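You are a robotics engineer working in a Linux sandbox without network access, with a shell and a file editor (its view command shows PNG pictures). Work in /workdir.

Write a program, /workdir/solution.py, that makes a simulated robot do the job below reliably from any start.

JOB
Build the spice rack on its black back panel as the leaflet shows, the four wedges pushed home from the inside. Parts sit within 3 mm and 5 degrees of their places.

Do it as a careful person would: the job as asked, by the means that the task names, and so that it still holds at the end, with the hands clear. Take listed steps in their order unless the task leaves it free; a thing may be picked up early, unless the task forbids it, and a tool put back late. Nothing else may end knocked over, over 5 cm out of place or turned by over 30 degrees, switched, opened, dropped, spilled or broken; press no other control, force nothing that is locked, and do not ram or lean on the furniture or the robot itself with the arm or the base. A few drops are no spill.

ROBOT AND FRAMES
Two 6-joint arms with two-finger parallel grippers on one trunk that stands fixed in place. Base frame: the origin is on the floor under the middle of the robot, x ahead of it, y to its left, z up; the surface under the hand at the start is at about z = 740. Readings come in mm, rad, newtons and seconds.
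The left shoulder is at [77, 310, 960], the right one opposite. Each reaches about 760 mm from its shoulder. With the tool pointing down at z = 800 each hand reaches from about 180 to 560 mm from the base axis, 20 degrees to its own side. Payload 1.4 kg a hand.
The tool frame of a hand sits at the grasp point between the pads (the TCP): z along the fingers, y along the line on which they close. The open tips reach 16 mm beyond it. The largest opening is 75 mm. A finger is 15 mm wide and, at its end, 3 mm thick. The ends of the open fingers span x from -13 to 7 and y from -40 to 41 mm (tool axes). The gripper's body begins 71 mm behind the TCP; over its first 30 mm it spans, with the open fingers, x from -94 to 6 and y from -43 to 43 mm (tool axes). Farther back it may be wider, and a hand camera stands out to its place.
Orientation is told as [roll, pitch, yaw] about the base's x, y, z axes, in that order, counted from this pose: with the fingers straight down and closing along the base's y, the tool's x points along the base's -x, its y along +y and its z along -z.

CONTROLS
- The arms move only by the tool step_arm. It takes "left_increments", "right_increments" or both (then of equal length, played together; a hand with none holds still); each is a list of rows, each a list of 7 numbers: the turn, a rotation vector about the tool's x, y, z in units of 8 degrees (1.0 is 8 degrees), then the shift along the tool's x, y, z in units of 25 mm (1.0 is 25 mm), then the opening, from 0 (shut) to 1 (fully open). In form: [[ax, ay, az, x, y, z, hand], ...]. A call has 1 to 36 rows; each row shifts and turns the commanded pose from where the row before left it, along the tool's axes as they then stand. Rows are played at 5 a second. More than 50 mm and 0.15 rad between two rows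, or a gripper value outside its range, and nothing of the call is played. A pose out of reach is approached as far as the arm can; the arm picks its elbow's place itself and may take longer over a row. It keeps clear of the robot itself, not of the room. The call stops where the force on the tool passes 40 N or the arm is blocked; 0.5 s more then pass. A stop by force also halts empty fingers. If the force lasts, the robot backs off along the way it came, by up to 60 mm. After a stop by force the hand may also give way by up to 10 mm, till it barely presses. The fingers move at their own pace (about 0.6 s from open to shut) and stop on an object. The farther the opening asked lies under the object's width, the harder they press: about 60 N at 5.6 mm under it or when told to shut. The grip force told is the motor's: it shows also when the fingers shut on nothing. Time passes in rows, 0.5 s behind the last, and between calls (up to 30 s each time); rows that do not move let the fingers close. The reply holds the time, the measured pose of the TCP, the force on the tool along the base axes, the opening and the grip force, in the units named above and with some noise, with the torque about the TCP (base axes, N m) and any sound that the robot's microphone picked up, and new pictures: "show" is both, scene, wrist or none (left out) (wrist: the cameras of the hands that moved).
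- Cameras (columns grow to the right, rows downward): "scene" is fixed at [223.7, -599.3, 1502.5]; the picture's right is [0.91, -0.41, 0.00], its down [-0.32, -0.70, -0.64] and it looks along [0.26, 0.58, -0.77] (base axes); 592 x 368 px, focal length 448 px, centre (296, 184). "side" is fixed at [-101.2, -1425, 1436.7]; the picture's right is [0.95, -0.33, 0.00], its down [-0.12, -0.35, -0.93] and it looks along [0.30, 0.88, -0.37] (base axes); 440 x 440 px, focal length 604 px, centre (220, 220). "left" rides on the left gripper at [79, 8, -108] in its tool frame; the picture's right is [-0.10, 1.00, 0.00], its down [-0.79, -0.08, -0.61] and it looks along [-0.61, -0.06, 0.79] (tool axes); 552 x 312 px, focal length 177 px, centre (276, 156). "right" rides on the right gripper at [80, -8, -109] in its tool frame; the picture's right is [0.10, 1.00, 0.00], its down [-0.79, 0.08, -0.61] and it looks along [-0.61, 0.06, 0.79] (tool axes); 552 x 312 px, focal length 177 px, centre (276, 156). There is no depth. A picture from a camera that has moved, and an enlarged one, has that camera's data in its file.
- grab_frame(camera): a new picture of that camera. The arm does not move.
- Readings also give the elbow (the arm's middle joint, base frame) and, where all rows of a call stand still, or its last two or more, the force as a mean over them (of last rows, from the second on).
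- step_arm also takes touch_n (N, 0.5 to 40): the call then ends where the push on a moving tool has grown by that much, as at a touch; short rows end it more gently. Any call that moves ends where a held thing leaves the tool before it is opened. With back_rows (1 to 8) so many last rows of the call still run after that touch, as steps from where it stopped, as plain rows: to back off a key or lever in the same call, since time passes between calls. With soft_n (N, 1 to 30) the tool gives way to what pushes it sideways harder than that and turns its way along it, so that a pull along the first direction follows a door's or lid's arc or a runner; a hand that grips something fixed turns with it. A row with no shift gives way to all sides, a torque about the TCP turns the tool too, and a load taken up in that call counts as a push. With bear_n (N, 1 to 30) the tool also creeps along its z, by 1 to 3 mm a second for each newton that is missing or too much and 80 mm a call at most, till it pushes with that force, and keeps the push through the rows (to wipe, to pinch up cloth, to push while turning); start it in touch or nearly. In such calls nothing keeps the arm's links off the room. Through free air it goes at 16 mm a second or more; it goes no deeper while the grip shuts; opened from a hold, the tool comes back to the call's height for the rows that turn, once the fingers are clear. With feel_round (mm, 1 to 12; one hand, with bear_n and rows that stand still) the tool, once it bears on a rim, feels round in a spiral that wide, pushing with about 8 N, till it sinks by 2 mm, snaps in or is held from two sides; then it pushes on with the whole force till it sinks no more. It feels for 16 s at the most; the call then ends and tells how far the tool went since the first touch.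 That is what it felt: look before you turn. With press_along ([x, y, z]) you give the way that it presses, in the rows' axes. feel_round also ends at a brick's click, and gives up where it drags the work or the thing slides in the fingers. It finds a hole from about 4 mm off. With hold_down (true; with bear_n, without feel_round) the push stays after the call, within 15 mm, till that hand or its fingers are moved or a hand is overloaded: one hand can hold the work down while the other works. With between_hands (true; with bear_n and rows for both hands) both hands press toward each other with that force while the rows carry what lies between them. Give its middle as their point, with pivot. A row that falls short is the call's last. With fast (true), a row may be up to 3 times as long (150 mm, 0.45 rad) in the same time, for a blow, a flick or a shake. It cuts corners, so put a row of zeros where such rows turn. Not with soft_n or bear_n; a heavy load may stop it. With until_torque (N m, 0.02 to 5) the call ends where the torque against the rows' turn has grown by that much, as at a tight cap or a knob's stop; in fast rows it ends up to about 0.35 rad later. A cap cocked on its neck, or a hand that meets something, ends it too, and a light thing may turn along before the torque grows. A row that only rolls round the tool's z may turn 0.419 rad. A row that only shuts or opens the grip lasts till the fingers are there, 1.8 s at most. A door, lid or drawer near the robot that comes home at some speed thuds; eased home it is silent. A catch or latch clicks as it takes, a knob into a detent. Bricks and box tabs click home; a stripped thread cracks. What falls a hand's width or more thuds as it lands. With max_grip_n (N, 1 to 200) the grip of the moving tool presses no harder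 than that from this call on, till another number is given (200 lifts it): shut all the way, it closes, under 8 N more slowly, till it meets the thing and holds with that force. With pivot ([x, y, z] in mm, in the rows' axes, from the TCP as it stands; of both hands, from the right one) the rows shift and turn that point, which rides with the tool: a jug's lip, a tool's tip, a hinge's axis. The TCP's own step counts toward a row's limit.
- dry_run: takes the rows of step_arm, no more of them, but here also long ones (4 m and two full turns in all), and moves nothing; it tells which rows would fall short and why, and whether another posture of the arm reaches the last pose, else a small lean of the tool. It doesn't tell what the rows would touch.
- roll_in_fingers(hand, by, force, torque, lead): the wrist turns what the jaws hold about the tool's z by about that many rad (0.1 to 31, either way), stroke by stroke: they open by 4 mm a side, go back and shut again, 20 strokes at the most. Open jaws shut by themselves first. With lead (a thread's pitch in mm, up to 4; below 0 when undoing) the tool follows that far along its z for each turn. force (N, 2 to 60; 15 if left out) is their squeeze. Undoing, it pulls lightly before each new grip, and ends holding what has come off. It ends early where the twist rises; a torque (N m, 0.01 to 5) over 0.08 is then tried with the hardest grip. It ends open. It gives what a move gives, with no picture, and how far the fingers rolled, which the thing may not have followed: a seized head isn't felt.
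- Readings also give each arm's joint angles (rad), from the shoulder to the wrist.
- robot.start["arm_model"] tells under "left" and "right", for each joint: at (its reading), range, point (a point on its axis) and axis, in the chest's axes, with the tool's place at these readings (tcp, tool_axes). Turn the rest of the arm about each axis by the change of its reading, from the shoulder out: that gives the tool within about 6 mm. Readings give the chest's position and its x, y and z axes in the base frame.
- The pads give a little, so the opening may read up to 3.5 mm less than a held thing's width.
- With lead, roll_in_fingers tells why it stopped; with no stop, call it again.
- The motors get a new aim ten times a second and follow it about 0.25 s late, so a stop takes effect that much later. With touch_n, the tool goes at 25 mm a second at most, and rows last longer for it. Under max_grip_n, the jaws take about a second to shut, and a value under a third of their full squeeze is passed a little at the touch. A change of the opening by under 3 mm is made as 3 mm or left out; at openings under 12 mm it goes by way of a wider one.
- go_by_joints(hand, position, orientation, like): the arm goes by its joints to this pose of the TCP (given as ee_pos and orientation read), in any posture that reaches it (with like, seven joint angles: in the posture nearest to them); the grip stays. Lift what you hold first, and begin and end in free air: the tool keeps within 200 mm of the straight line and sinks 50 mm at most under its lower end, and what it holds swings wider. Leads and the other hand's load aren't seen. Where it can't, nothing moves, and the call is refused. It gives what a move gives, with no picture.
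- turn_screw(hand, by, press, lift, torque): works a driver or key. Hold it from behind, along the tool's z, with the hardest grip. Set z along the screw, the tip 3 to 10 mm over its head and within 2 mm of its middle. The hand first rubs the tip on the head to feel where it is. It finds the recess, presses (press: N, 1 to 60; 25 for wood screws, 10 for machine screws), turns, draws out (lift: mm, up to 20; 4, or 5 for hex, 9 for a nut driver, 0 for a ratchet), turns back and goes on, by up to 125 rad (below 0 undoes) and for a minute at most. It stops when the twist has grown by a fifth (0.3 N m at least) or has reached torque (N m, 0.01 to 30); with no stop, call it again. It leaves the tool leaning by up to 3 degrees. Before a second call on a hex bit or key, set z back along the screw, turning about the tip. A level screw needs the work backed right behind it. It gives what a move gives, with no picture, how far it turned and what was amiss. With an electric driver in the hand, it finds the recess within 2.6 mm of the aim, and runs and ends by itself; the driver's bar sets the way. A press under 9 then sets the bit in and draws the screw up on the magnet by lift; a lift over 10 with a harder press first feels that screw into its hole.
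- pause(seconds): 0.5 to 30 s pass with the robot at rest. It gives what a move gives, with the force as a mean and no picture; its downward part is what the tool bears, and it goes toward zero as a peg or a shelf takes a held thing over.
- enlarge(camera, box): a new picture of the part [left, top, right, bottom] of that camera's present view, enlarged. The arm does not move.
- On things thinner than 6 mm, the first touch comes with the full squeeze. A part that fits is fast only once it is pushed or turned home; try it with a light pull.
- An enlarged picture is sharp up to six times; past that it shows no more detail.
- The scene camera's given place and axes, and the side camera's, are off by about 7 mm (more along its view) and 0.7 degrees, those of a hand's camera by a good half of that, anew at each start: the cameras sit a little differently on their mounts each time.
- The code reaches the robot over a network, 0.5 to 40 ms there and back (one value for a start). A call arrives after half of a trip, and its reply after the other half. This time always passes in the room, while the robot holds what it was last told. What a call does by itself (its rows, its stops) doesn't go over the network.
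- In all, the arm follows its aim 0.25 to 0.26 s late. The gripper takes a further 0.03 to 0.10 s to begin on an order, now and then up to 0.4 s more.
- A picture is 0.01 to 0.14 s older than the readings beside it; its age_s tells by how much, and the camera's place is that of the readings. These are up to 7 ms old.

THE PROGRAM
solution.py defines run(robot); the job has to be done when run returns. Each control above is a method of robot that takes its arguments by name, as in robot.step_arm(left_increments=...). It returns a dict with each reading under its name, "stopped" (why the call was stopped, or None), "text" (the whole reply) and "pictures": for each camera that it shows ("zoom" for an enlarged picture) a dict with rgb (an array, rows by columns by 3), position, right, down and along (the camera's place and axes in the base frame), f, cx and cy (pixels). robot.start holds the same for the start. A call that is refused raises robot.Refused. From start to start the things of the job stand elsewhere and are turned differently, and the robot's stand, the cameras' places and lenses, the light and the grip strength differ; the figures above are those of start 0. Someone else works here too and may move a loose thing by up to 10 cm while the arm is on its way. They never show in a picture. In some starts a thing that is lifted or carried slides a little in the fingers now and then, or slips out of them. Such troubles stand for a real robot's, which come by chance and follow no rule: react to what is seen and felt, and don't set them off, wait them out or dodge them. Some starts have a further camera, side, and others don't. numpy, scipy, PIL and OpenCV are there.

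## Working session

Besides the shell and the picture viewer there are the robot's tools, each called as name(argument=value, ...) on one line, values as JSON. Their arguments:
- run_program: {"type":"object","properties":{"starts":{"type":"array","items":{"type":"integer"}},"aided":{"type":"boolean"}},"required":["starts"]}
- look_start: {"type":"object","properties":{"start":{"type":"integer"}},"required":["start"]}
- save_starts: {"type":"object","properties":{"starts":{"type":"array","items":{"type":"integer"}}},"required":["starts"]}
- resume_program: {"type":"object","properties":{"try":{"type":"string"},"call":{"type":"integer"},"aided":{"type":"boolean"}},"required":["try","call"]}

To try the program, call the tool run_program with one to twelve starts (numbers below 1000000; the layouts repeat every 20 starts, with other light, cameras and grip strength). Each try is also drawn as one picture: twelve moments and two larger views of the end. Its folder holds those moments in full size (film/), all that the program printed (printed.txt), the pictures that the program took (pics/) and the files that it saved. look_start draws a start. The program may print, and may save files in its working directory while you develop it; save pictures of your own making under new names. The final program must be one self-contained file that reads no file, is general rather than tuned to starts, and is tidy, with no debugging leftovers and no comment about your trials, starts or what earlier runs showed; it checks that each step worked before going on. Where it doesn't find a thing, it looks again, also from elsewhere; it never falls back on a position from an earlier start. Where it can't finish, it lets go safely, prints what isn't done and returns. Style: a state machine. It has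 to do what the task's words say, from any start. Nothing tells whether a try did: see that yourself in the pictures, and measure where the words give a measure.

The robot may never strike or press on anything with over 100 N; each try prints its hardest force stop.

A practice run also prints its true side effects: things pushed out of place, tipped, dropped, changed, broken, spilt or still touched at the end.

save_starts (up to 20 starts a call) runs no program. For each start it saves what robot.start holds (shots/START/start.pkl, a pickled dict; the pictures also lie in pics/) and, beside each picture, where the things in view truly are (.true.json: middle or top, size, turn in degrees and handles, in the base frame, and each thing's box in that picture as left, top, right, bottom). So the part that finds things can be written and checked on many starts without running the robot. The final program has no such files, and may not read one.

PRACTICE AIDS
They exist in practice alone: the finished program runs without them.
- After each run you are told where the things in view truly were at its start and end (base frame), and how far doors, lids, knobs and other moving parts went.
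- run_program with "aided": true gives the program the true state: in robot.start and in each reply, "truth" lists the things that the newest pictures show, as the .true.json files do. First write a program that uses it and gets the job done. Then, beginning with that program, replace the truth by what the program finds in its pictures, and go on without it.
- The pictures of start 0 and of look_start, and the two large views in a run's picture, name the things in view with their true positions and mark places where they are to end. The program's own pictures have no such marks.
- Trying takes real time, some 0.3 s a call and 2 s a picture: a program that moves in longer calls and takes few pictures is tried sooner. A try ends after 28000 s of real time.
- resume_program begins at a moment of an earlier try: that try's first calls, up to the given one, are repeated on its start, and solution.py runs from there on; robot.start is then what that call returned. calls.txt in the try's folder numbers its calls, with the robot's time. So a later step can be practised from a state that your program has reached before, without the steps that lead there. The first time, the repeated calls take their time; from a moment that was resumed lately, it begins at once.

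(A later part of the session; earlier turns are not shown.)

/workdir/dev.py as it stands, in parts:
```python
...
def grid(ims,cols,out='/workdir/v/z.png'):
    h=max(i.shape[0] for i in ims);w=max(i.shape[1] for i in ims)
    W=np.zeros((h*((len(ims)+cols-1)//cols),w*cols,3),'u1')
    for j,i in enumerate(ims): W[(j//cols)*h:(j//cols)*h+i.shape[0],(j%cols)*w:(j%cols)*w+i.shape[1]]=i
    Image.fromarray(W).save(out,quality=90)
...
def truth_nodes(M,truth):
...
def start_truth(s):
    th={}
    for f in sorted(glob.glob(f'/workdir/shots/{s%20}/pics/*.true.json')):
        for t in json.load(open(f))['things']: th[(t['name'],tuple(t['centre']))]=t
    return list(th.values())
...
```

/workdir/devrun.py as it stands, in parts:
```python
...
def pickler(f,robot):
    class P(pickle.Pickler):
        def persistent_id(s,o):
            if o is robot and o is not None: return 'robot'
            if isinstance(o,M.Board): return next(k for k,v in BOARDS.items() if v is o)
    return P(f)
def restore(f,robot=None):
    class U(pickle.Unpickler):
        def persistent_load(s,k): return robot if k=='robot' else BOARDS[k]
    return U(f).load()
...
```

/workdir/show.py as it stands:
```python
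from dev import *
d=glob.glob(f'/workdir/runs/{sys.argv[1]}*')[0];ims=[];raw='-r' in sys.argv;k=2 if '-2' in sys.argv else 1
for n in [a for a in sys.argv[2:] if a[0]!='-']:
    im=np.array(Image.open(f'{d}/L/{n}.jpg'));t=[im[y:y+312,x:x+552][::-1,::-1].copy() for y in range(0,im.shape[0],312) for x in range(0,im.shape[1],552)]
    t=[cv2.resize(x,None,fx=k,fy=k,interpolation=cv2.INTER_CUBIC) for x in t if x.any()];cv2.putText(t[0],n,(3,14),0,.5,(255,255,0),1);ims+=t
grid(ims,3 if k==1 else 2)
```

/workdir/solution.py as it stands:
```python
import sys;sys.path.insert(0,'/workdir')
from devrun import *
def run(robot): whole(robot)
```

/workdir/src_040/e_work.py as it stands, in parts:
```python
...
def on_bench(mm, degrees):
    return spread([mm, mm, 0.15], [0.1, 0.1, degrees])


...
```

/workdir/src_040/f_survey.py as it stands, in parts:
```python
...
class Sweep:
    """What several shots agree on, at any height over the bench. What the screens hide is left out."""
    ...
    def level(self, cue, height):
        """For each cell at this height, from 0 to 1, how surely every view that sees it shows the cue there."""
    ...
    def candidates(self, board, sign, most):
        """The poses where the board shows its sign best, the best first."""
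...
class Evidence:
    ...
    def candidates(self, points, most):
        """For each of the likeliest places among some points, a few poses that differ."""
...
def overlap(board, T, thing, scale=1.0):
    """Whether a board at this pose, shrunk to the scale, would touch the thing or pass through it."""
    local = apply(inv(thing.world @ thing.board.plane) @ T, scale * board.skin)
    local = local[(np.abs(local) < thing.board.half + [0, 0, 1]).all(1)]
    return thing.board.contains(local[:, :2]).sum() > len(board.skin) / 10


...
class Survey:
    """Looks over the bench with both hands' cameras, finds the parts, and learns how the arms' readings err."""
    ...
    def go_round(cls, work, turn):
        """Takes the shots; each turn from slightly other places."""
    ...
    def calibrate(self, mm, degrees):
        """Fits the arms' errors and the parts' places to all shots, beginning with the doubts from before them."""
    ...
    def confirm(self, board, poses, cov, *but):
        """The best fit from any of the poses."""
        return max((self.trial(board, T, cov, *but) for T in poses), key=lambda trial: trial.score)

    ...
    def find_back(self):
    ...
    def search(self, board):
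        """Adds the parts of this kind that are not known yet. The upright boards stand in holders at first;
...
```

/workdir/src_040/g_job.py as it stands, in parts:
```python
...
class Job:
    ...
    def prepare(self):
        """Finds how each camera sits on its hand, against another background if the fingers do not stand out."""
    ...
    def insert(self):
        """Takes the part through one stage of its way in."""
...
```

```bash
cd /workdir; python3 show.py 040_start137 109 110 111 112; ls runs/040_start144/pics | head; ls runs/040_start144/pics | wc -l; sed -n 725,737p runs/040_start137/calls.txt | cut -c1-500; cat sv.py | head -30; du -sh runs; df -h /workdir | tail -1
```

```text
000_left.json
000_left.png
000_right.json
000_right.png
000_scene.json
000_scene.png
000_side.json
000_side.png
001_left.json
001_left.png
1186
725 672.2 s step_arm
726 676.7 s step_arm
727 677.4 s step_arm
728 677.4 s grab_frame
729 677.5 s enlarge
730 678.8 s step_arm
731 678.8 s grab_frame
732 678.8 s enlarge
733 680.2 s step_arm
734 681.1 s step_arm
735 682.6 s step_arm
736 686.8 s step_arm
737 689.4 s step_arm
"""offline survey data"""
from devrun import *
def pic(f):
    j=json.load(open(f.replace('.png','.json')));j['rgb']=np.array(Image.open(f).convert('RGB'));return j
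class Replay:
    def __init__(r,s):
        r.d=glob.glob(f'/workdir/runs/022_start{s}')[0];r.S=pickle.load(open(r.d+'/S.pkl','rb'));r.start=r.S['start'];r.q=sorted(glob.glob(r.d+'/pics/00[1-4]*.png'))
    def grab_frame(r,camera): return {'pictures':{camera:pic(r.q.pop(0))}}
    def enlarge(r,camera,box): return {'pictures':{'zoom':pic(r.q.pop(0))}}
def data(s):
    R=Replay(s);W=Workplace(R);ok=[W.find_mount(h) for h in W.hands];shots=[]
    for n,q,P in R.S['shots']:
        h=W.hands[n=='right'];h.q=q;h.read=camT(P[0])@inv(h.told_mount);shots.append(Shot(h,P[0],[]))
    return W,shots[:6]+shots[7:13] if len(shots)==14 else shots,ok
def plan_view(W):
    b=W.bench;im=np.zeros(b.SHAPE+(3,),'u1');im[b.bare]=(40,70,110)
    c=W.clutter;ij=np.rint((c[:,:2]-b.CORNER)/b.PITCH).astype(int)
    for (i,j),z in zip(ij,c[:,2]): im[i,j]=(255,min(255,(z-740)*1.3),0)
    im=cv2.resize(im,None,fx=2,fy=2,interpolation=0)
    for t in W.things:
        P=apply(t.world,t.board.corners() if t.board is not LEAFLET else block((-210,210),(-10,),(-148,-147)))[:,:2]
        cv2.polylines(im,[cv2.convexHull(np.rint((P-b.CORNER)[:,::-1]/2).astype('i4'))],True,(255,255,255))
    return im[::-1,::-1]
if __name__=='__main__':
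  ims=[]
  for s in map(int,sys.argv[1:]):
    W,shots,ok=data(s);t=time.time();S=Survey(W,shots);S.run();print('==',s,'%.0fs'%(time.time()-t),compare(W,s),len(W.clutter));ims.append(plan_view(W))
    ims.append(draw(M,shots[4].fixed_view(),W.things)[::-1,::-1]);ims.append(draw(M,shots[9].fixed_view(),W.things)[::-1,::-1])
  grid(ims,3)
15G	runs
/dev/vda        252G   17G   66G  20% /
```

View /workdir/v/z.png

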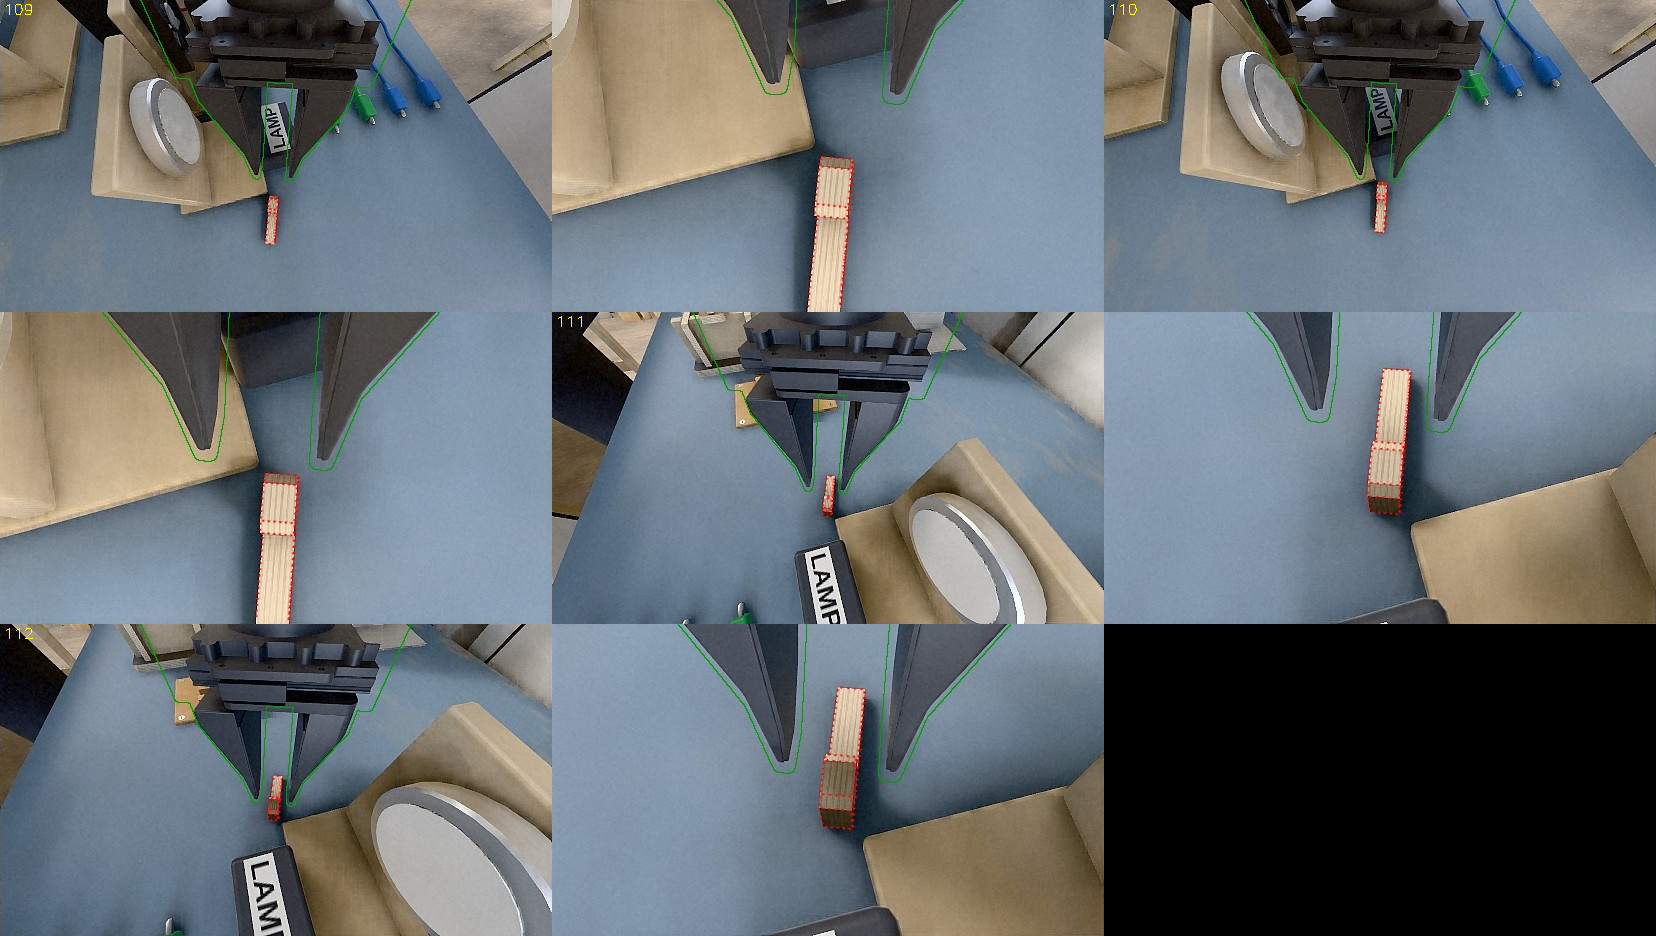

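```bash
cd /workdir; cat > exp7.py <<'E'
import sys;sys.path.insert(0,'/workdir')
from devrun import *
def run(robot):
    J=Job(robot);J.prepare();S=Survey.go_round(J.work,0);S1=Survey.go_round(J.work,1)
    with open('S.pkl','wb') as f: pickler(f,robot).dump((J.work,S.shots,S1.shots))
E
cp exp7.py solution.py; rm -rf runs/03[1-4]_*/pics runs/03[6-9]_*/pics
```

```text
(no output)
```

run_program(starts=[135,137,138,144,200,201,202,203,204,205,206,207])

```text
start 135: the program ran to its end; ended at 82 s after 78 calls; force stops 0; side effects: none; picture: runs/041_start135/film.png
truly, at the start (base frame, mm): spice rack back middle [510.0, -17.0, 746.0], turned -105.0 degrees; birch side panel middle [500.0, 210.0, 795.0], turned 0.0 degrees; white shelf strip middle [500.0, -215.0, 776.0], turned 0.0 degrees; oak guard rail middle [274.0, 209.0, 744.0], turned -93.0 degrees; walnut wedge middle [354.0, 236.0, 751.0], turned -6.0 degrees; walnut wedge middle [360.0, 186.0, 751.0], turned -155.0 degrees; birch side panel middle [500.0, 155.0, 795.0], turned 0.0 degrees; white shelf strip middle [500.0, -270.0, 776.0], turned 0.0 degrees; oak guard rail middle [345.0, -180.0, 744.0], turned -90.0 degrees; walnut wedge middle [298.0, -239.0, 751.0], turned 70.0 degrees; walnut wedge middle [584.0, -418.0, 751.0], turned -37.0 degrees; black divider middle [500.0, 265.0, 776.0], turned 0.0 degrees
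truly, at the end (base frame, mm): spice rack back middle [510.0, -17.0, 746.0], turned -105.0 degrees; birch side panel middle [500.0, 210.0, 795.0], turned 0.0 degrees; white shelf strip middle [500.0, -215.0, 776.0], turned 0.0 degrees; oak guard rail middle [274.0, 209.0, 744.0], turned -93.0 degrees; walnut wedge middle [354.0, 236.0, 751.0], turned -6.0 degrees; walnut wedge middle [360.0, 186.0, 751.0], turned -155.0 degrees; birch side panel middle [500.0, 155.0, 795.0], turned 0.0 degrees; white shelf strip middle [500.0, -270.0, 776.0], turned 0.0 degrees; oak guard rail middle [345.0, -180.0, 744.0], turned -90.0 degrees; walnut wedge middle [298.0, -239.0, 751.0], turned 70.0 degrees; walnut wedge middle [584.0, -418.0, 751.0], turned -37.0 degrees; black divider middle [500.0, 265.0, 776.0], turned 0.0 degrees; green rocker switch middle [360.0, 510.0, 760.0], turned -90.0 degrees; white rocker switch middle [440.0, 510.0, 760.0], turned -90.0 degrees; yellow rocker switch middle [520.0, 510.0, 760.0], turned -90.0 degrees; clear fuse cover middle [335.0, 630.0, 752.0], turned -90.0 degrees

start 137: the program ran to its end; ended at 81 s after 77 calls; force stops 0; side effects: none; picture: runs/041_start137/film.png
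truly, at the start (base frame, mm): spice rack back middle [489.0, -35.0, 746.0], turned -88.0 degrees; birch side panel middle [450.0, 210.0, 795.0], turned 0.0 degrees; white shelf strip middle [450.0, -215.0, 776.0], turned 0.0 degrees; oak guard rail middle [278.0, 103.0, 744.0], turned 73.0 degrees; walnut wedge middle [302.0, 356.0, 751.0], turned 114.0 degrees; walnut wedge middle [428.0, 334.0, 751.0], turned 162.0 degrees; birch side panel middle [450.0, 155.0, 795.0], turned 0.0 degrees; white shelf strip middle [450.0, -270.0, 776.0], turned 0.0 degrees; oak guard rail middle [260.0, -169.0, 744.0], turned -93.0 degrees; walnut wedge middle [477.0, -420.0, 751.0], turned 70.0 degrees; walnut wedge middle [385.0, -416.0, 751.0], turned -109.0 degrees; black divider middle [450.0, 265.0, 776.0], turned 0.0 degrees; green plug middle [332.0, -521.0, 747.0], turned 0.0 degrees; green plug middle [377.0, -521.0, 747.0], turned 0.0 degrees; blue plug middle [292.0, -521.0, 747.0], turned 0.0 degrees; blue plug middle [247.0, -521.0, 747.0], turned 0.0 degrees
truly, at the end (base frame, mm): spice rack back middle [489.0, -35.0, 746.0], turned -88.0 degrees; birch side panel middle [450.0, 210.0, 795.0], turned 0.0 degrees; white shelf strip middle [450.0, -215.0, 776.0], turned 0.0 degrees; oak guard rail middle [278.0, 103.0, 744.0], turned 73.0 degrees; walnut wedge middle [302.0, 356.0, 751.0], turned 114.0 degrees; walnut wedge middle [428.0, 334.0, 751.0], turned 162.0 degrees; birch side panel middle [450.0, 155.0, 795.0], turned 0.0 degrees; white shelf strip middle [450.0, -270.0, 776.0], turned 0.0 degrees; oak guard rail middle [260.0, -169.0, 744.0], turned -93.0 degrees; walnut wedge middle [477.0, -420.0, 751.0], turned 70.0 degrees; black divider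 middle [450.0, 265.0, 776.0], turned 0.0 degrees; green rocker switch middle [310.0, 510.0, 760.0], turned -90.0 degrees; white rocker switch middle [390.0, 510.0, 760.0], turned -90.0 degrees; yellow rocker switch middle [470.0, 510.0, 760.0], turned -90.0 degrees; clear fuse cover middle [285.0, 630.0, 752.0], turned -90.0 degrees; switch panel fascia middle [420.0, 720.0, 782.0], turned -90.0 degrees

start 138: the program ran to its end; ended at 80 s after 70 calls; force stops 0; side effects: none; picture: runs/041_start138/film.png
truly, at the start (base frame, mm): spice rack back middle [509.0, -72.0, 746.0], turned -91.0 degrees; birch side panel middle [500.0, 160.0, 795.0], turned 0.0 degrees; white shelf strip middle [500.0, -265.0, 776.0], turned 0.0 degrees; oak guard rail middle [311.0, 48.0, 744.0], turned -102.0 degrees; walnut wedge middle [678.0, 207.0, 751.0], turned -8.0 degrees; walnut wedge middle [475.0, 281.0, 751.0], turned -76.0 degrees; birch side panel middle [500.0, 105.0, 795.0], turned 0.0 degrees; white shelf strip middle [500.0, -320.0, 776.0], turned 0.0 degrees; oak guard rail middle [321.0, -261.0, 744.0], turned -92.0 degrees; walnut wedge middle [419.0, -420.0, 751.0], turned -159.0 degrees; walnut wedge middle [426.0, -234.0, 751.0], turned 166.0 degrees; black divider middle [500.0, 215.0, 776.0], turned 0.0 degrees; green rocker switch middle [360.0, 460.0, 760.0], turned -90.0 degrees; white rocker switch middle [440.0, 460.0, 760.0], turned -90.0 degrees; clear fuse cover middle [335.0, 580.0, 752.0], turned -90.0 degrees; yellow rocker switch middle [520.0, 460.0, 760.0], turned -90.0 degrees
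truly, at the end (base frame, mm): spice rack back middle [509.0, -72.0, 746.0], turned -91.0 degrees; birch side panel middle [500.0, 160.0, 795.0], turned 0.0 degrees; white shelf strip middle [500.0, -265.0, 776.0], turned 0.0 degrees; oak guard rail middle [311.0, 48.0, 744.0], turned -102.0 degrees; walnut wedge middle [678.0, 207.0, 751.0], turned -8.0 degrees; walnut wedge middle [475.0, 281.0, 751.0], turned -76.0 degrees; birch side panel middle [500.0, 105.0, 795.0], turned 0.0 degrees; white shelf strip middle [500.0, -320.0, 776.0], turned 0.0 degrees; oak guard rail middle [321.0, -261.0, 744.0], turned -92.0 degrees; walnut wedge middle [419.0, -420.0, 751.0], turned -159.0 degrees; walnut wedge middle [426.0, -234.0, 751.0], turned 166.0 degrees; black divider middle [500.0, 215.0, 776.0], turned 0.0 degrees; green rocker switch middle [360.0, 460.0, 760.0], turned -90.0 degrees; white rocker switch middle [440.0, 460.0, 760.0], turned -90.0 degrees; clear fuse cover middle [335.0, 580.0, 752.0], turned -90.0 degrees; switch panel fascia middle [470.0, 670.0, 782.0], turned -90.0 degrees

start 144: the program ran to its end; ended at 86 s after 77 calls; force stops 0; side effects: none; picture: runs/041_start144/film.png
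truly, at the start (base frame, mm): spice rack back middle [526.0, -17.0, 746.0], turned -86.0 degrees; birch side panel middle [500.0, 210.0, 795.0], turned 0.0 degrees; white shelf strip middle [500.0, -215.0, 776.0], turned 0.0 degrees; oak guard rail middle [312.0, 116.0, 744.0], turned -102.0 degrees; walnut wedge middle [659.0, 339.0, 751.0], turned 7.0 degrees; walnut wedge middle [530.0, 345.0, 751.0], turned -93.0 degrees; birch side panel middle [500.0, 155.0, 795.0], turned 0.0 degrees; white shelf strip middle [500.0, -270.0, 776.0], turned 0.0 degrees; oak guard rail middle [341.0, -267.0, 744.0], turned 91.0 degrees; walnut wedge middle [391.0, 4.0, 751.0], turned -93.0 degrees; walnut wedge middle [639.0, -181.0, 751.0], turned 172.0 degrees; black divider middle [500.0, 265.0, 776.0], turned 0.0 degrees; green rocker switch middle [360.0, 510.0, 760.0], turned -90.0 degrees; clear fuse cover middle [335.0, 630.0, 752.0], turned -90.0 degrees; white rocker switch middle [440.0, 510.0, 760.0], turned -90.0 degrees; yellow rocker switch middle [520.0, 510.0, 760.0], turned -90.0 degrees
truly, at the end (base frame, mm): spice rack back middle [526.0, -17.0, 746.0], turned -86.0 degrees; birch side panel middle [500.0, 210.0, 795.0], turned 0.0 degrees; white shelf strip middle [500.0, -215.0, 776.0], turned 0.0 degrees; oak guard rail middle [312.0, 116.0, 744.0], turned -102.0 degrees; walnut wedge middle [659.0, 339.0, 751.0], turned 7.0 degrees; walnut wedge middle [530.0, 345.0, 751.0], turned -93.0 degrees; birch side panel middle [500.0, 155.0, 795.0], turned 0.0 degrees; white shelf strip middle [500.0, -270.0, 776.0], turned 0.0 degrees; oak guard rail middle [341.0, -267.0, 744.0], turned 91.0 degrees; walnut wedge middle [391.0, 4.0, 751.0], turned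 -93.0 degrees; walnut wedge middle [639.0, -181.0, 751.0], turned 172.0 degrees; black divider middle [500.0, 265.0, 776.0], turned 0.0 degrees; green rocker switch middle [360.0, 510.0, 760.0], turned -90.0 degrees; white rocker switch middle [440.0, 510.0, 760.0], turned -90.0 degrees; yellow rocker switch middle [520.0, 510.0, 760.0], turned -90.0 degrees; clear fuse cover middle [335.0, 630.0, 752.0], turned -90.0 degrees

start 200: the program ran to its end; ended at 82 s after 74 calls; force stops 0; side effects: none; picture: runs/041_start200/film.png
truly, at the start (base frame, mm): spice rack back middle [499.0, -40.0, 746.0], turned -95.0 degrees; birch side panel middle [500.0, 210.0, 795.0], turned 0.0 degrees; white shelf strip middle [500.0, -215.0, 776.0], turned 0.0 degrees; oak guard rail middle [328.0, 114.0, 744.0], turned 103.0 degrees; walnut wedge middle [645.0, 256.0, 751.0], turned 160.0 degrees; walnut wedge middle [620.0, 310.0, 751.0], turned -15.0 degrees; birch side panel middle [500.0, 155.0, 795.0], turned 0.0 degrees; white shelf strip middle [500.0, -270.0, 776.0], turned 0.0 degrees; oak guard rail middle [309.0, -202.0, 744.0], turned -82.0 degrees; walnut wedge middle [488.0, -335.0, 751.0], turned -18.0 degrees; walnut wedge middle [647.0, -79.0, 751.0], turned 67.0 degrees; black divider middle [500.0, 265.0, 776.0], turned 0.0 degrees; green rocker switch middle [360.0, 510.0, 760.0], turned -90.0 degrees; white rocker switch middle [440.0, 510.0, 760.0], turned -90.0 degrees; clear fuse cover middle [335.0, 630.0, 752.0], turned -90.0 degrees; yellow rocker switch middle [520.0, 510.0, 760.0], turned -90.0 degrees
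truly, at the end (base frame, mm): spice rack back middle [499.0, -40.0, 746.0], turned -95.0 degrees; birch side panel middle [500.0, 210.0, 795.0], turned 0.0 degrees; white shelf strip middle [500.0, -215.0, 776.0], turned 0.0 degrees; oak guard rail middle [328.0, 114.0, 744.0], turned 103.0 degrees; walnut wedge middle [645.0, 256.0, 751.0], turned 160.0 degrees; walnut wedge middle [620.0, 310.0, 751.0], turned -15.0 degrees; birch side panel middle [500.0, 155.0, 795.0], turned 0.0 degrees; white shelf strip middle [500.0, -270.0, 776.0], turned 0.0 degrees; oak guard rail middle [309.0, -202.0, 744.0], turned -82.0 degrees; walnut wedge middle [488.0, -335.0, 751.0], turned -18.0 degrees; walnut wedge middle [647.0, -79.0, 751.0], turned 67.0 degrees; black divider middle [500.0, 265.0, 776.0], turned 0.0 degrees; green rocker switch middle [360.0, 510.0, 760.0], turned -90.0 degrees; white rocker switch middle [440.0, 510.0, 760.0], turned -90.0 degrees; yellow rocker switch middle [520.0, 510.0, 760.0], turned -90.0 degrees

start 201: the program ran to its end; ended at 84 s after 75 calls; force stops 0; side effects: none; picture: runs/041_start201/film.png
truly, at the start (base frame, mm): spice rack back middle [518.0, -74.0, 746.0], turned -112.0 degrees; birch side panel middle [500.0, 160.0, 795.0], turned 0.0 degrees; white shelf strip middle [500.0, -265.0, 776.0], turned 0.0 degrees; oak guard rail middle [296.0, 80.0, 744.0], turned -89.0 degrees; walnut wedge middle [373.0, 225.0, 751.0], turned -143.0 degrees; walnut wedge middle [695.0, 181.0, 751.0], turned -15.0 degrees; birch side panel middle [500.0, 105.0, 795.0], turned 0.0 degrees; white shelf strip middle [500.0, -320.0, 776.0], turned 0.0 degrees; oak guard rail middle [320.0, -203.0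, 744.0], turned -79.0 degrees; walnut wedge middle [438.0, -394.0, 751.0], turned -154.0 degrees; walnut wedge middle [341.0, -378.0, 751.0], turned -169.0 degrees; black divider middle [500.0, 215.0, 776.0], turned 0.0 degrees; green rocker switch middle [360.0, 460.0, 760.0], turned -90.0 degrees; white rocker switch middle [440.0, 460.0, 760.0], turned -90.0 degrees; clear fuse cover middle [335.0, 580.0, 752.0], turned -90.0 degrees; yellow rocker switch middle [520.0, 460.0, 760.0], turned -90.0 degrees
truly, at the end (base frame, mm): spice rack back middle [518.0, -74.0, 746.0], turned -112.0 degrees; birch side panel middle [500.0, 160.0, 795.0], turned 0.0 degrees; white shelf strip middle [500.0, -265.0, 776.0], turned 0.0 degrees; oak guard rail middle [296.0, 80.0, 744.0], turned -89.0 degrees; walnut wedge middle [373.0, 225.0, 751.0], turned -143.0 degrees; walnut wedge middle [695.0, 181.0, 751.0], turned -15.0 degrees; birch side panel middle [500.0, 105.0, 795.0], turned 0.0 degrees; white shelf strip middle [500.0, -320.0, 776.0], turned 0.0 degrees; oak guard rail middle [320.0, -203.0, 744.0], turned -79.0 degrees; walnut wedge middle [438.0, -394.0, 751.0], turned -154.0 degrees; walnut wedge middle [341.0, -378.0, 751.0], turned -169.0 degrees; black divider middle [500.0, 215.0, 776.0], turned 0.0 degrees; green rocker switch middle [360.0, 460.0, 760.0], turned -90.0 degrees; white rocker switch middle [440.0, 460.0, 760.0], turned -90.0 degrees; clear fuse cover middle [335.0, 580.0, 752.0], turned -90.0 degrees; yellow rocker switch middle [520.0, 460.0, 760.0], turned -90.0 degrees

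start 202: the program ran to its end; ended at 77 s after 68 calls; force stops 0; side effects: none; picture: runs/041_start202/film.png
truly, at the start (base frame, mm): spice rack back middle [530.0, -10.0, 746.0], turned 93.0 degrees; birch side panel middle [500.0, 210.0, 795.0], turned 0.0 degrees; white shelf strip middle [500.0, -215.0, 776.0], turned 0.0 degrees; oak guard rail middle [321.0, 122.0, 744.0], turned -104.0 degrees; walnut wedge middle [384.0, 324.0, 751.0], turned 114.0 degrees; walnut wedge middle [667.0, 199.0, 751.0], turned -18.0 degrees; birch side panel middle [500.0, 155.0, 795.0], turned 0.0 degrees; white shelf strip middle [500.0, -270.0, 776.0], turned 0.0 degrees; oak guard rail middle [318.0, -216.0, 744.0], turned 86.0 degrees; walnut wedge middle [303.0, -388.0, 751.0], turned -104.0 degrees; walnut wedge middle [385.0, -374.0, 751.0], turned 50.0 degrees; black divider middle [500.0, 265.0, 776.0], turned 0.0 degrees; blue plug middle [297.0, -521.0, 747.0], turned 0.0 degrees; blue plug middle [342.0, -521.0, 747.0], turned 0.0 degrees; green plug middle [382.0, -521.0, 747.0], turned 0.0 degrees
truly, at the end (base frame, mm): spice rack back middle [530.0, -10.0, 746.0], turned 93.0 degrees; birch side panel middle [500.0, 210.0, 795.0], turned 0.0 degrees; white shelf strip middle [500.0, -215.0, 776.0], turned 0.0 degrees; oak guard rail middle [321.0, 122.0, 744.0], turned -104.0 degrees; walnut wedge middle [384.0, 324.0, 751.0], turned 114.0 degrees; walnut wedge middle [667.0, 199.0, 751.0], turned -18.0 degrees; birch side panel middle [500.0, 155.0, 795.0], turned 0.0 degrees; white shelf strip middle [500.0, -270.0, 776.0], turned 0.0 degrees; oak guard rail middle [318.0, -216.0, 744.0], turned 86.0 degrees;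 walnut wedge middle [303.0, -388.0, 751.0], turned -104.0 degrees; walnut wedge middle [385.0, -374.0, 751.0], turned 50.0 degrees; black divider middle [500.0, 265.0, 776.0], turned 0.0 degrees; green rocker switch middle [360.0, 510.0, 760.0], turned -90.0 degrees; white rocker switch middle [440.0, 510.0, 760.0], turned -90.0 degrees; yellow rocker switch middle [520.0, 510.0, 760.0], turned -90.0 degrees; clear fuse cover middle [335.0, 630.0, 752.0], turned -90.0 degrees

start 203: the program ran to its end; ended at 87 s after 81 calls; force stops 0; side effects: none; picture: runs/041_start203/film.png
truly, at the start (base frame, mm): spice rack back middle [462.0, -14.0, 746.0], turned -91.0 degrees; birch side panel middle [450.0, 210.0, 795.0], turned 0.0 degrees; white shelf strip middle [450.0, -215.0, 776.0], turned 0.0 degrees; oak guard rail middle [278.0, 142.0, 744.0], turned -87.0 degrees; walnut wedge middle [289.0, 347.0, 751.0], turned 77.0 degrees; walnut wedge middle [591.0, 291.0, 751.0], turned -119.0 degrees; birch side panel middle [450.0, 155.0, 795.0], turned 0.0 degrees; white shelf strip middle [450.0, -270.0, 776.0], turned 0.0 degrees; oak guard rail middle [275.0, -205.0, 744.0], turned -84.0 degrees; walnut wedge middle [581.0, -181.0, 751.0], turned -6.0 degrees; walnut wedge middle [452.0, -393.0, 751.0], turned -31.0 degrees; black divider middle [450.0, 265.0, 776.0], turned 0.0 degrees; green rocker switch middle [310.0, 510.0, 760.0], turned -90.0 degrees; white rocker switch middle [390.0, 510.0, 760.0], turned -90.0 degrees; clear fuse cover middle [285.0, 630.0, 752.0], turned -90.0 degrees; yellow rocker switch middle [470.0, 510.0, 760.0], turned -90.0 degrees
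truly, at the end (base frame, mm): spice rack back middle [462.0, -14.0, 746.0], turned -91.0 degrees; birch side panel middle [450.0, 210.0, 795.0], turned 0.0 degrees; white shelf strip middle [450.0, -215.0, 776.0], turned 0.0 degrees; oak guard rail middle [278.0, 142.0, 744.0], turned -87.0 degrees; walnut wedge middle [289.0, 347.0, 751.0], turned 77.0 degrees; walnut wedge middle [591.0, 291.0, 751.0], turned -119.0 degrees; birch side panel middle [450.0, 155.0, 795.0], turned 0.0 degrees; white shelf strip middle [450.0, -270.0, 776.0], turned 0.0 degrees; oak guard rail middle [275.0, -205.0, 744.0], turned -84.0 degrees; walnut wedge middle [581.0, -181.0, 751.0], turned -6.0 degrees; walnut wedge middle [452.0, -393.0, 751.0], turned -31.0 degrees; black divider middle [450.0, 265.0, 776.0], turned 0.0 degrees; green rocker switch middle [310.0, 510.0, 760.0], turned -90.0 degrees; white rocker switch middle [390.0, 510.0, 760.0], turned -90.0 degrees; yellow rocker switch middle [470.0, 510.0, 760.0], turned -90.0 degrees; clear fuse cover middle [285.0, 630.0, 752.0], turned -90.0 degrees

start 204: the program ran to its end; ended at 81 s after 71 calls; force stops 0; side effects: none; picture: runs/041_start204/film.png
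truly, at the start (base frame, mm): spice rack back middle [526.0, -18.0, 746.0], turned -86.0 degrees; birch side panel middle [500.0, 210.0, 795.0], turned 0.0 degrees; white shelf strip middle [500.0, -215.0, 776.0], turned 0.0 degrees; oak guard rail middle [312.0, 116.0, 744.0], turned -102.0 degrees; walnut wedge middle [659.0, 339.0, 751.0], turned 7.0 degrees; walnut wedge middle [530.0, 345.0, 751.0], turned -93.0 degrees; birch side panel middle [500.0, 155.0, 795.0], turned 0.0 degrees; white shelf strip middle [500.0, -270.0, 776.0], turned 0.0 degrees; oak guard rail middle [341.0, -267.0, 744.0], turned 91.0 degrees; walnut wedge middle [391.0, 4.0, 751.0], turned -93.0 degrees; walnut wedge middle [639.0, -181.0, 751.0], turned 172.0 degrees; black divider middle [500.0, 265.0, 776.0], turned 0.0 degrees; green rocker switch middle [360.0, 510.0, 760.0], turned -90.0 degrees; clear fuse cover middle [335.0, 630.0, 752.0], turned -90.0 degrees; white rocker switch middle [440.0, 510.0, 760.0], turned -90.0 degrees; yellow rocker switch middle [520.0, 510.0, 760.0], turned -90.0 degrees
truly, at the end (base frame, mm): spice rack back middle [526.0, -18.0, 746.0], turned -86.0 degrees; birch side panel middle [500.0, 210.0, 795.0], turned 0.0 degrees; white shelf strip middle [500.0, -215.0, 776.0], turned 0.0 degrees; oak guard rail middle [312.0, 116.0, 744.0], turned -102.0 degrees; walnut wedge middle [659.0, 339.0, 751.0], turned 7.0 degrees; walnut wedge middle [530.0, 345.0, 751.0], turned -93.0 degrees; birch side panel middle [500.0, 155.0, 795.0], turned 0.0 degrees; white shelf strip middle [500.0, -270.0, 776.0], turned 0.0 degrees; oak guard rail middle [341.0, -267.0, 744.0], turned 91.0 degrees; walnut wedge middle [391.0, 4.0, 751.0], turned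 -93.0 degrees; walnut wedge middle [639.0, -181.0, 751.0], turned 172.0 degrees; black divider middle [500.0, 265.0, 776.0], turned 0.0 degrees; green rocker switch middle [360.0, 510.0, 760.0], turned -90.0 degrees; white rocker switch middle [440.0, 510.0, 760.0], turned -90.0 degrees; yellow rocker switch middle [520.0, 510.0, 760.0], turned -90.0 degrees; clear fuse cover middle [335.0, 630.0, 752.0], turned -90.0 degrees

start 205: the program ran to its end; ended at 84 s after 78 calls; force stops 0; side effects: none; picture: runs/041_start205/film.png
truly, at the start (base frame, mm): spice rack back middle [491.0, -22.0, 746.0], turned 96.0 degrees; birch side panel middle [500.0, 210.0, 795.0], turned 0.0 degrees; white shelf strip middle [500.0, -215.0, 776.0], turned 0.0 degrees; oak guard rail middle [297.0, 85.0, 744.0], turned 79.0 degrees; walnut wedge middle [708.0, 268.0, 751.0], turned 7.0 degrees; walnut wedge middle [681.0, 360.0, 751.0], turned 63.0 degrees; birch side panel middle [500.0, 155.0, 795.0], turned 0.0 degrees; white shelf strip middle [500.0, -270.0, 776.0], turned 0.0 degrees; oak guard rail middle [300.0, -285.0, 744.0], turned -104.0 degrees; walnut wedge middle [635.0, -60.0, 751.0], turned 114.0 degrees; walnut wedge middle [512.0, -328.0, 751.0], turned -145.0 degrees; black divider middle [500.0, 265.0, 776.0], turned 0.0 degrees; green rocker switch middle [360.0, 510.0, 760.0], turned -90.0 degrees; clear fuse cover middle [335.0, 630.0, 752.0], turned -90.0 degrees; white rocker switch middle [440.0, 510.0, 760.0], turned -90.0 degrees; yellow rocker switch middle [520.0, 510.0, 760.0], turned -90.0 degrees
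truly, at the end (base frame, mm): spice rack back middle [491.0, -22.0, 746.0], turned 96.0 degrees; birch side panel middle [500.0, 210.0, 795.0], turned 0.0 degrees; white shelf strip middle [500.0, -215.0, 776.0], turned 0.0 degrees; oak guard rail middle [297.0, 85.0, 744.0], turned 79.0 degrees; walnut wedge middle [708.0, 268.0, 751.0], turned 7.0 degrees; walnut wedge middle [681.0, 360.0, 751.0], turned 63.0 degrees; birch side panel middle [500.0, 155.0, 795.0], turned 0.0 degrees; white shelf strip middle [500.0, -270.0, 776.0], turned 0.0 degrees; oak guard rail middle [300.0, -285.0, 744.0], turned -104.0 degrees; walnut wedge middle [635.0, -60.0, 751.0], turned 114.0 degrees; walnut wedge middle [512.0, -328.0, 751.0], turned -145.0 degrees; black divider middle [500.0, 265.0, 776.0], turned 0.0 degrees; green rocker switch middle [360.0, 510.0, 760.0], turned -90.0 degrees; white rocker switch middle [440.0, 510.0, 760.0], turned -90.0 degrees; yellow rocker switch middle [520.0, 510.0, 760.0], turned -90.0 degrees; clear fuse cover middle [335.0, 630.0, 752.0], turned -90.0 degrees

start 206: the program ran to its end; ended at 82 s after 76 calls; force stops 0; side effects: none; picture: runs/041_start206/film.png
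truly, at the start (base frame, mm): spice rack back middle [454.0, -25.0, 746.0], turned -99.0 degrees; birch side panel middle [450.0, 210.0, 795.0], turned 0.0 degrees; white shelf strip middle [450.0, -215.0, 776.0], turned 0.0 degrees; oak guard rail middle [277.0, 124.0, 744.0], turned -84.0 degrees; walnut wedge middle [567.0, 325.0, 751.0], turned 72.0 degrees; walnut wedge middle [477.0, 328.0, 751.0], turned -9.0 degrees; birch side panel middle [450.0, 155.0, 795.0], turned 0.0 degrees; white shelf strip middle [450.0, -270.0, 776.0], turned 0.0 degrees; oak guard rail middle [276.0, -249.0, 744.0], turned 87.0 degrees; walnut wedge middle [293.0, -71.0, 751.0], turned 73.0 degrees; walnut wedge middle [564.0, -381.0, 751.0], turned 108.0 degrees; black divider middle [450.0, 265.0, 776.0], turned 0.0 degrees; green rocker switch middle [310.0, 510.0, 760.0], turned -90.0 degrees; white rocker switch middle [390.0, 510.0, 760.0], turned -90.0 degrees; yellow rocker switch middle [470.0, 510.0, 760.0], turned -90.0 degrees; leaflet middle [715.0, -121.0, 873.0], turned -87.0 degrees
truly, at the end (base frame, mm): spice rack back middle [454.0, -25.0, 746.0], turned -99.0 degrees; birch side panel middle [450.0, 210.0, 795.0], turned 0.0 degrees; white shelf strip middle [450.0, -215.0, 776.0], turned 0.0 degrees; oak guard rail middle [277.0, 124.0, 744.0], turned -84.0 degrees; walnut wedge middle [567.0, 325.0, 751.0], turned 72.0 degrees; walnut wedge middle [477.0, 328.0, 751.0], turned -9.0 degrees; birch side panel middle [450.0, 155.0, 795.0], turned 0.0 degrees; white shelf strip middle [450.0, -270.0, 776.0], turned 0.0 degrees; oak guard rail middle [276.0, -249.0, 744.0], turned 87.0 degrees; walnut wedge middle [293.0, -71.0, 751.0], turned 73.0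 degrees; walnut wedge middle [564.0, -381.0, 751.0], turned 108.0 degrees; black divider middle [450.0, 265.0, 776.0], turned 0.0 degrees; green rocker switch middle [310.0, 510.0, 760.0], turned -90.0 degrees; white rocker switch middle [390.0, 510.0, 760.0], turned -90.0 degrees; yellow rocker switch middle [470.0, 510.0, 760.0], turned -90.0 degrees; clear fuse cover middle [285.0, 630.0, 752.0], turned -90.0 degrees

start 207: the program ran to its end; ended at 82 s after 76 calls; force stops 0; side effects: none; picture: runs/041_start207/film.png
truly, at the start (base frame, mm): spice rack back middle [528.0, -33.0, 746.0], turned -101.0 degrees; birch side panel middle [500.0, 210.0, 795.0], turned 0.0 degrees; white shelf strip middle [500.0, -215.0, 776.0], turned 0.0 degrees; oak guard rail middle [610.0, 311.0, 744.0], turned 177.0 degrees; walnut wedge middle [367.0, 252.0, 751.0], turned -81.0 degrees; walnut wedge middle [539.0, 368.0, 751.0], turned -155.0 degrees; birch side panel middle [500.0, 155.0, 795.0], turned 0.0 degrees; white shelf strip middle [500.0, -270.0, 776.0], turned 0.0 degrees; oak guard rail middle [324.0, -38.0, 744.0], turned 67.0 degrees; walnut wedge middle [475.0, -367.0, 751.0], turned 4.0 degrees; walnut wedge middle [511.0, -424.0, 751.0], turned -64.0 degrees; black divider middle [500.0, 265.0, 776.0], turned 0.0 degrees; green rocker switch middle [360.0, 510.0, 760.0], turned -90.0 degrees; clear fuse cover middle [335.0, 630.0, 752.0], turned -90.0 degrees; white rocker switch middle [440.0, 510.0, 760.0], turned -90.0 degrees; yellow rocker switch middle [520.0, 510.0, 760.0], turned -90.0 degrees
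truly, at the end (base frame, mm): spice rack back middle [528.0, -33.0, 746.0], turned -101.0 degrees; birch side panel middle [500.0, 210.0, 795.0], turned 0.0 degrees; white shelf strip middle [500.0, -215.0, 776.0], turned 0.0 degrees; oak guard rail middle [610.0, 311.0, 744.0], turned 177.0 degrees; walnut wedge middle [367.0, 252.0, 751.0], turned -81.0 degrees; walnut wedge middle [539.0, 368.0, 751.0], turned -155.0 degrees; birch side panel middle [500.0, 155.0, 795.0], turned 0.0 degrees; white shelf strip middle [500.0, -270.0, 776.0], turned 0.0 degrees; oak guard rail middle [324.0, -38.0, 744.0], turned 67.0 degrees; walnut wedge middle [475.0, -367.0, 751.0], turned 4.0 degrees; walnut wedge middle [511.0, -424.0, 751.0], turned -64.0 degrees; black divider middle [500.0, 265.0, 776.0], turned 0.0 degrees; green rocker switch middle [360.0, 510.0, 760.0], turned -90.0 degrees; clear fuse cover middle [335.0, 630.0, 752.0], turned -90.0 degrees; switch panel fascia middle [470.0, 720.0, 782.0], turned -90.0 degrees
```

```bash
cd /workdir; export OMP_NUM_THREADS=1 OPENBLAS_NUM_THREADS=1; cat > sd.py <<'E'
"""survey data of runs 041+"""
from devrun import *
def sdata(a):
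    s,turn=(int(x) for x in (a+'.0').split('.')[:2])
    W,*shots=restore(open(glob.glob(f'/workdir/runs/04[1-9]_start{s}/S.pkl')[0],'rb'))
    return s,W,Survey(W,shots[turn])
def off(s,b,T): return min(np.linalg.norm((n.world-T)[:3,3]) for n in truth_nodes(M,start_truth(s)) if n.board is b)
E
cat > t36.py <<'E'
from sd import *
for a in sys.argv[1:]:
    s,W,S=sdata(a);t=time.time();S.find_back();S.search(RAIL);S.search(SHELF);S.search(SIDE);out=[]
    cands=Sweep(S.shots).candidates(DIVIDER,SIGNS[DIVIDER],14)
    for k,T in enumerate(cands):
        if any(overlap(DIVIDER,T,x) for x in W.things): out.append('-');continue
        tr=S.confirm(DIVIDER,[T],on_bench(4,1+300/122))
        out.append('%s%.0f/%.2f'%('*' if off(s,DIVIDER,tr.pose)<8 else '(%.0f)'%off(s,DIVIDER,T),tr.score,tr.agreement))
    print(a,'%.0fs'%(time.time()-t),len(W.all(SHELF,SIDE)),*out,flush=True)
E
(python3 t36.py 135 144 144.1 137 138 200 201 202 > v/a.txt & python3 t36.py 135.1 203 204 205 206 207 204.1 200.1 > v/b.txt; wait); cat v/a.txt v/b.txt
```

```text
135 15s 4 - - - - *307/0.68 (297)33/0.16 (266)148/0.26 - (560)138/0.28 (196)112/0.20 (236)125/0.22 (444)117/0.17 (472)80/0.13 (308)144/0.12
144 13s 4 - - - - (314)46/0.15 (839)72/0.24 (341)41/0.21 (258)85/0.10 (397)37/0.17 (226)121/0.14 (280)92/0.17 (317)93/0.14 (258)192/0.31 (272)194/0.36
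144.1 17s 4 - - - - (382)97/0.08 (296)49/0.13 - (311)31/0.09 *219/0.48 (271)100/0.23 (222)115/0.16 (489)115/0.24 (828)92/0.29 (181)65/0.15
137 16s 4 - - - *369/0.69 - (302)34/0.17 (261)216/0.37 (810)95/0.22 (339)73/0.34 - (394)37/0.17 (378)159/0.37 (259)134/0.26 (736)89/0.23
138 17s 4 - - - - *326/0.71 (343)190/0.34 (299)59/0.14 (318)79/0.16 (386)148/0.54 (307)142/0.21 (641)114/0.36 (547)126/0.34 (353)37/0.17 (331)114/0.17
200 15s 4 - - - - *323/0.74 (294)38/0.12 (274)163/0.33 (816)85/0.24 (306)71/0.13 - (351)115/0.20 (531)115/0.33 (262)102/0.12 (319)37/0.14
201 13s 4 - - - - *281/0.72 (301)67/0.14 (268)155/0.30 (320)83/0.15 (532)139/0.33 (329)57/0.26 (422)85/0.08 (387)144/0.43 (206)138/0.23 (404)87/0.19
202 15s 4 - - *291/0.65 - - (293)54/0.17 (284)137/0.23 (310)59/0.13 (558)95/0.28 (352)70/0.09 (213)104/0.19 - (342)49/0.21 (267)107/0.16
135.1 15s 4 - - - *385/0.73 - - (259)165/0.32 - (219)114/0.12 (304)60/0.11 - (293)47/0.13 (336)151/0.12 (236)118/0.19
203 13s 4 - - - - *304/0.63 - (286)179/0.29 - (306)151/0.13 (223)119/0.19 (299)61/0.18 (301)40/0.14 (588)17/0.03 (258)128/0.17
204 15s 4 - - - - *315/0.61 (298)46/0.12 (821)63/0.29 (258)176/0.31 (384)26/0.10 - (354)62/0.15 (284)131/0.19 (354)110/0.15 (285)90/0.13
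205 15s 4 - - - - *219/0.47 (297)61/0.13 (272)149/0.25 (252)181/0.14 (310)80/0.13 (818)78/0.22 (321)60/0.28 (345)120/0.21 (437)107/0.21 (558)114/0.34
206 15s 4 - - *275/0.59 - - (327)166/0.28 (305)56/0.18 (835)109/0.44 (623)97/0.16 (326)114/0.34 (335)172/0.12 (799)94/0.45 (725)114/0.21 (564)33/0.07
207 14s 4 - *272/0.66 - - - (294)50/0.13 (308)68/0.11 - (258)179/0.31 (322)41/0.21 (382)33/0.18 (464)88/0.18 (332)104/0.17 (492)87/0.18
204.1 16s 4 - - - - *376/0.79 (297)57/0.13 - (376)120/0.06 (320)37/0.17 (230)77/0.10 (382)37/0.14 (261)167/0.33 (479)117/0.27 (318)165/0.30
200.1 16s 4 - - - - *249/0.74 (274)143/0.26 - (425)117/0.19 (294)49/0.16 (215)120/0.12 (239)130/0.22 (308)65/0.14 (534)110/0.29 (324)96/0.13
```

```bash
cd /workdir; export OMP_NUM_THREADS=1 OPENBLAS_NUM_THREADS=1; cat > t37.py <<'E'
from sd import *
ims=[]
for a in sys.argv[1:]:
    s,W,S=sdata(a);S.find_back();S.search(RAIL);S.search(SHELF);S.search(SIDE)
    for cal in (0,1):
        if cal: S.calibrate(5,2)
        w=Sweep(S.shots)
        for cue,h in (('pale',65.5),('warm',65.5),('dark',50),('thing',50)):
            ims.append(cv2.resize(np.dstack([(255*w.level(cue,h)).astype('u1')]*3)[120:260,330:500][::-1,::-1],None,fx=1.2,fy=1.2))
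    V=[v.rgb[::-1,::-1] for v in S.views[:6]]
grid(ims,8,'v/y.png');grid(V,3,'v/z.png')
a=np.array(Image.open('v/y.png'));b=np.array(Image.open('v/z.png'));grid([a,b],1)
E
python3 t37.py 205 135 144
```

```text
(no output)
```

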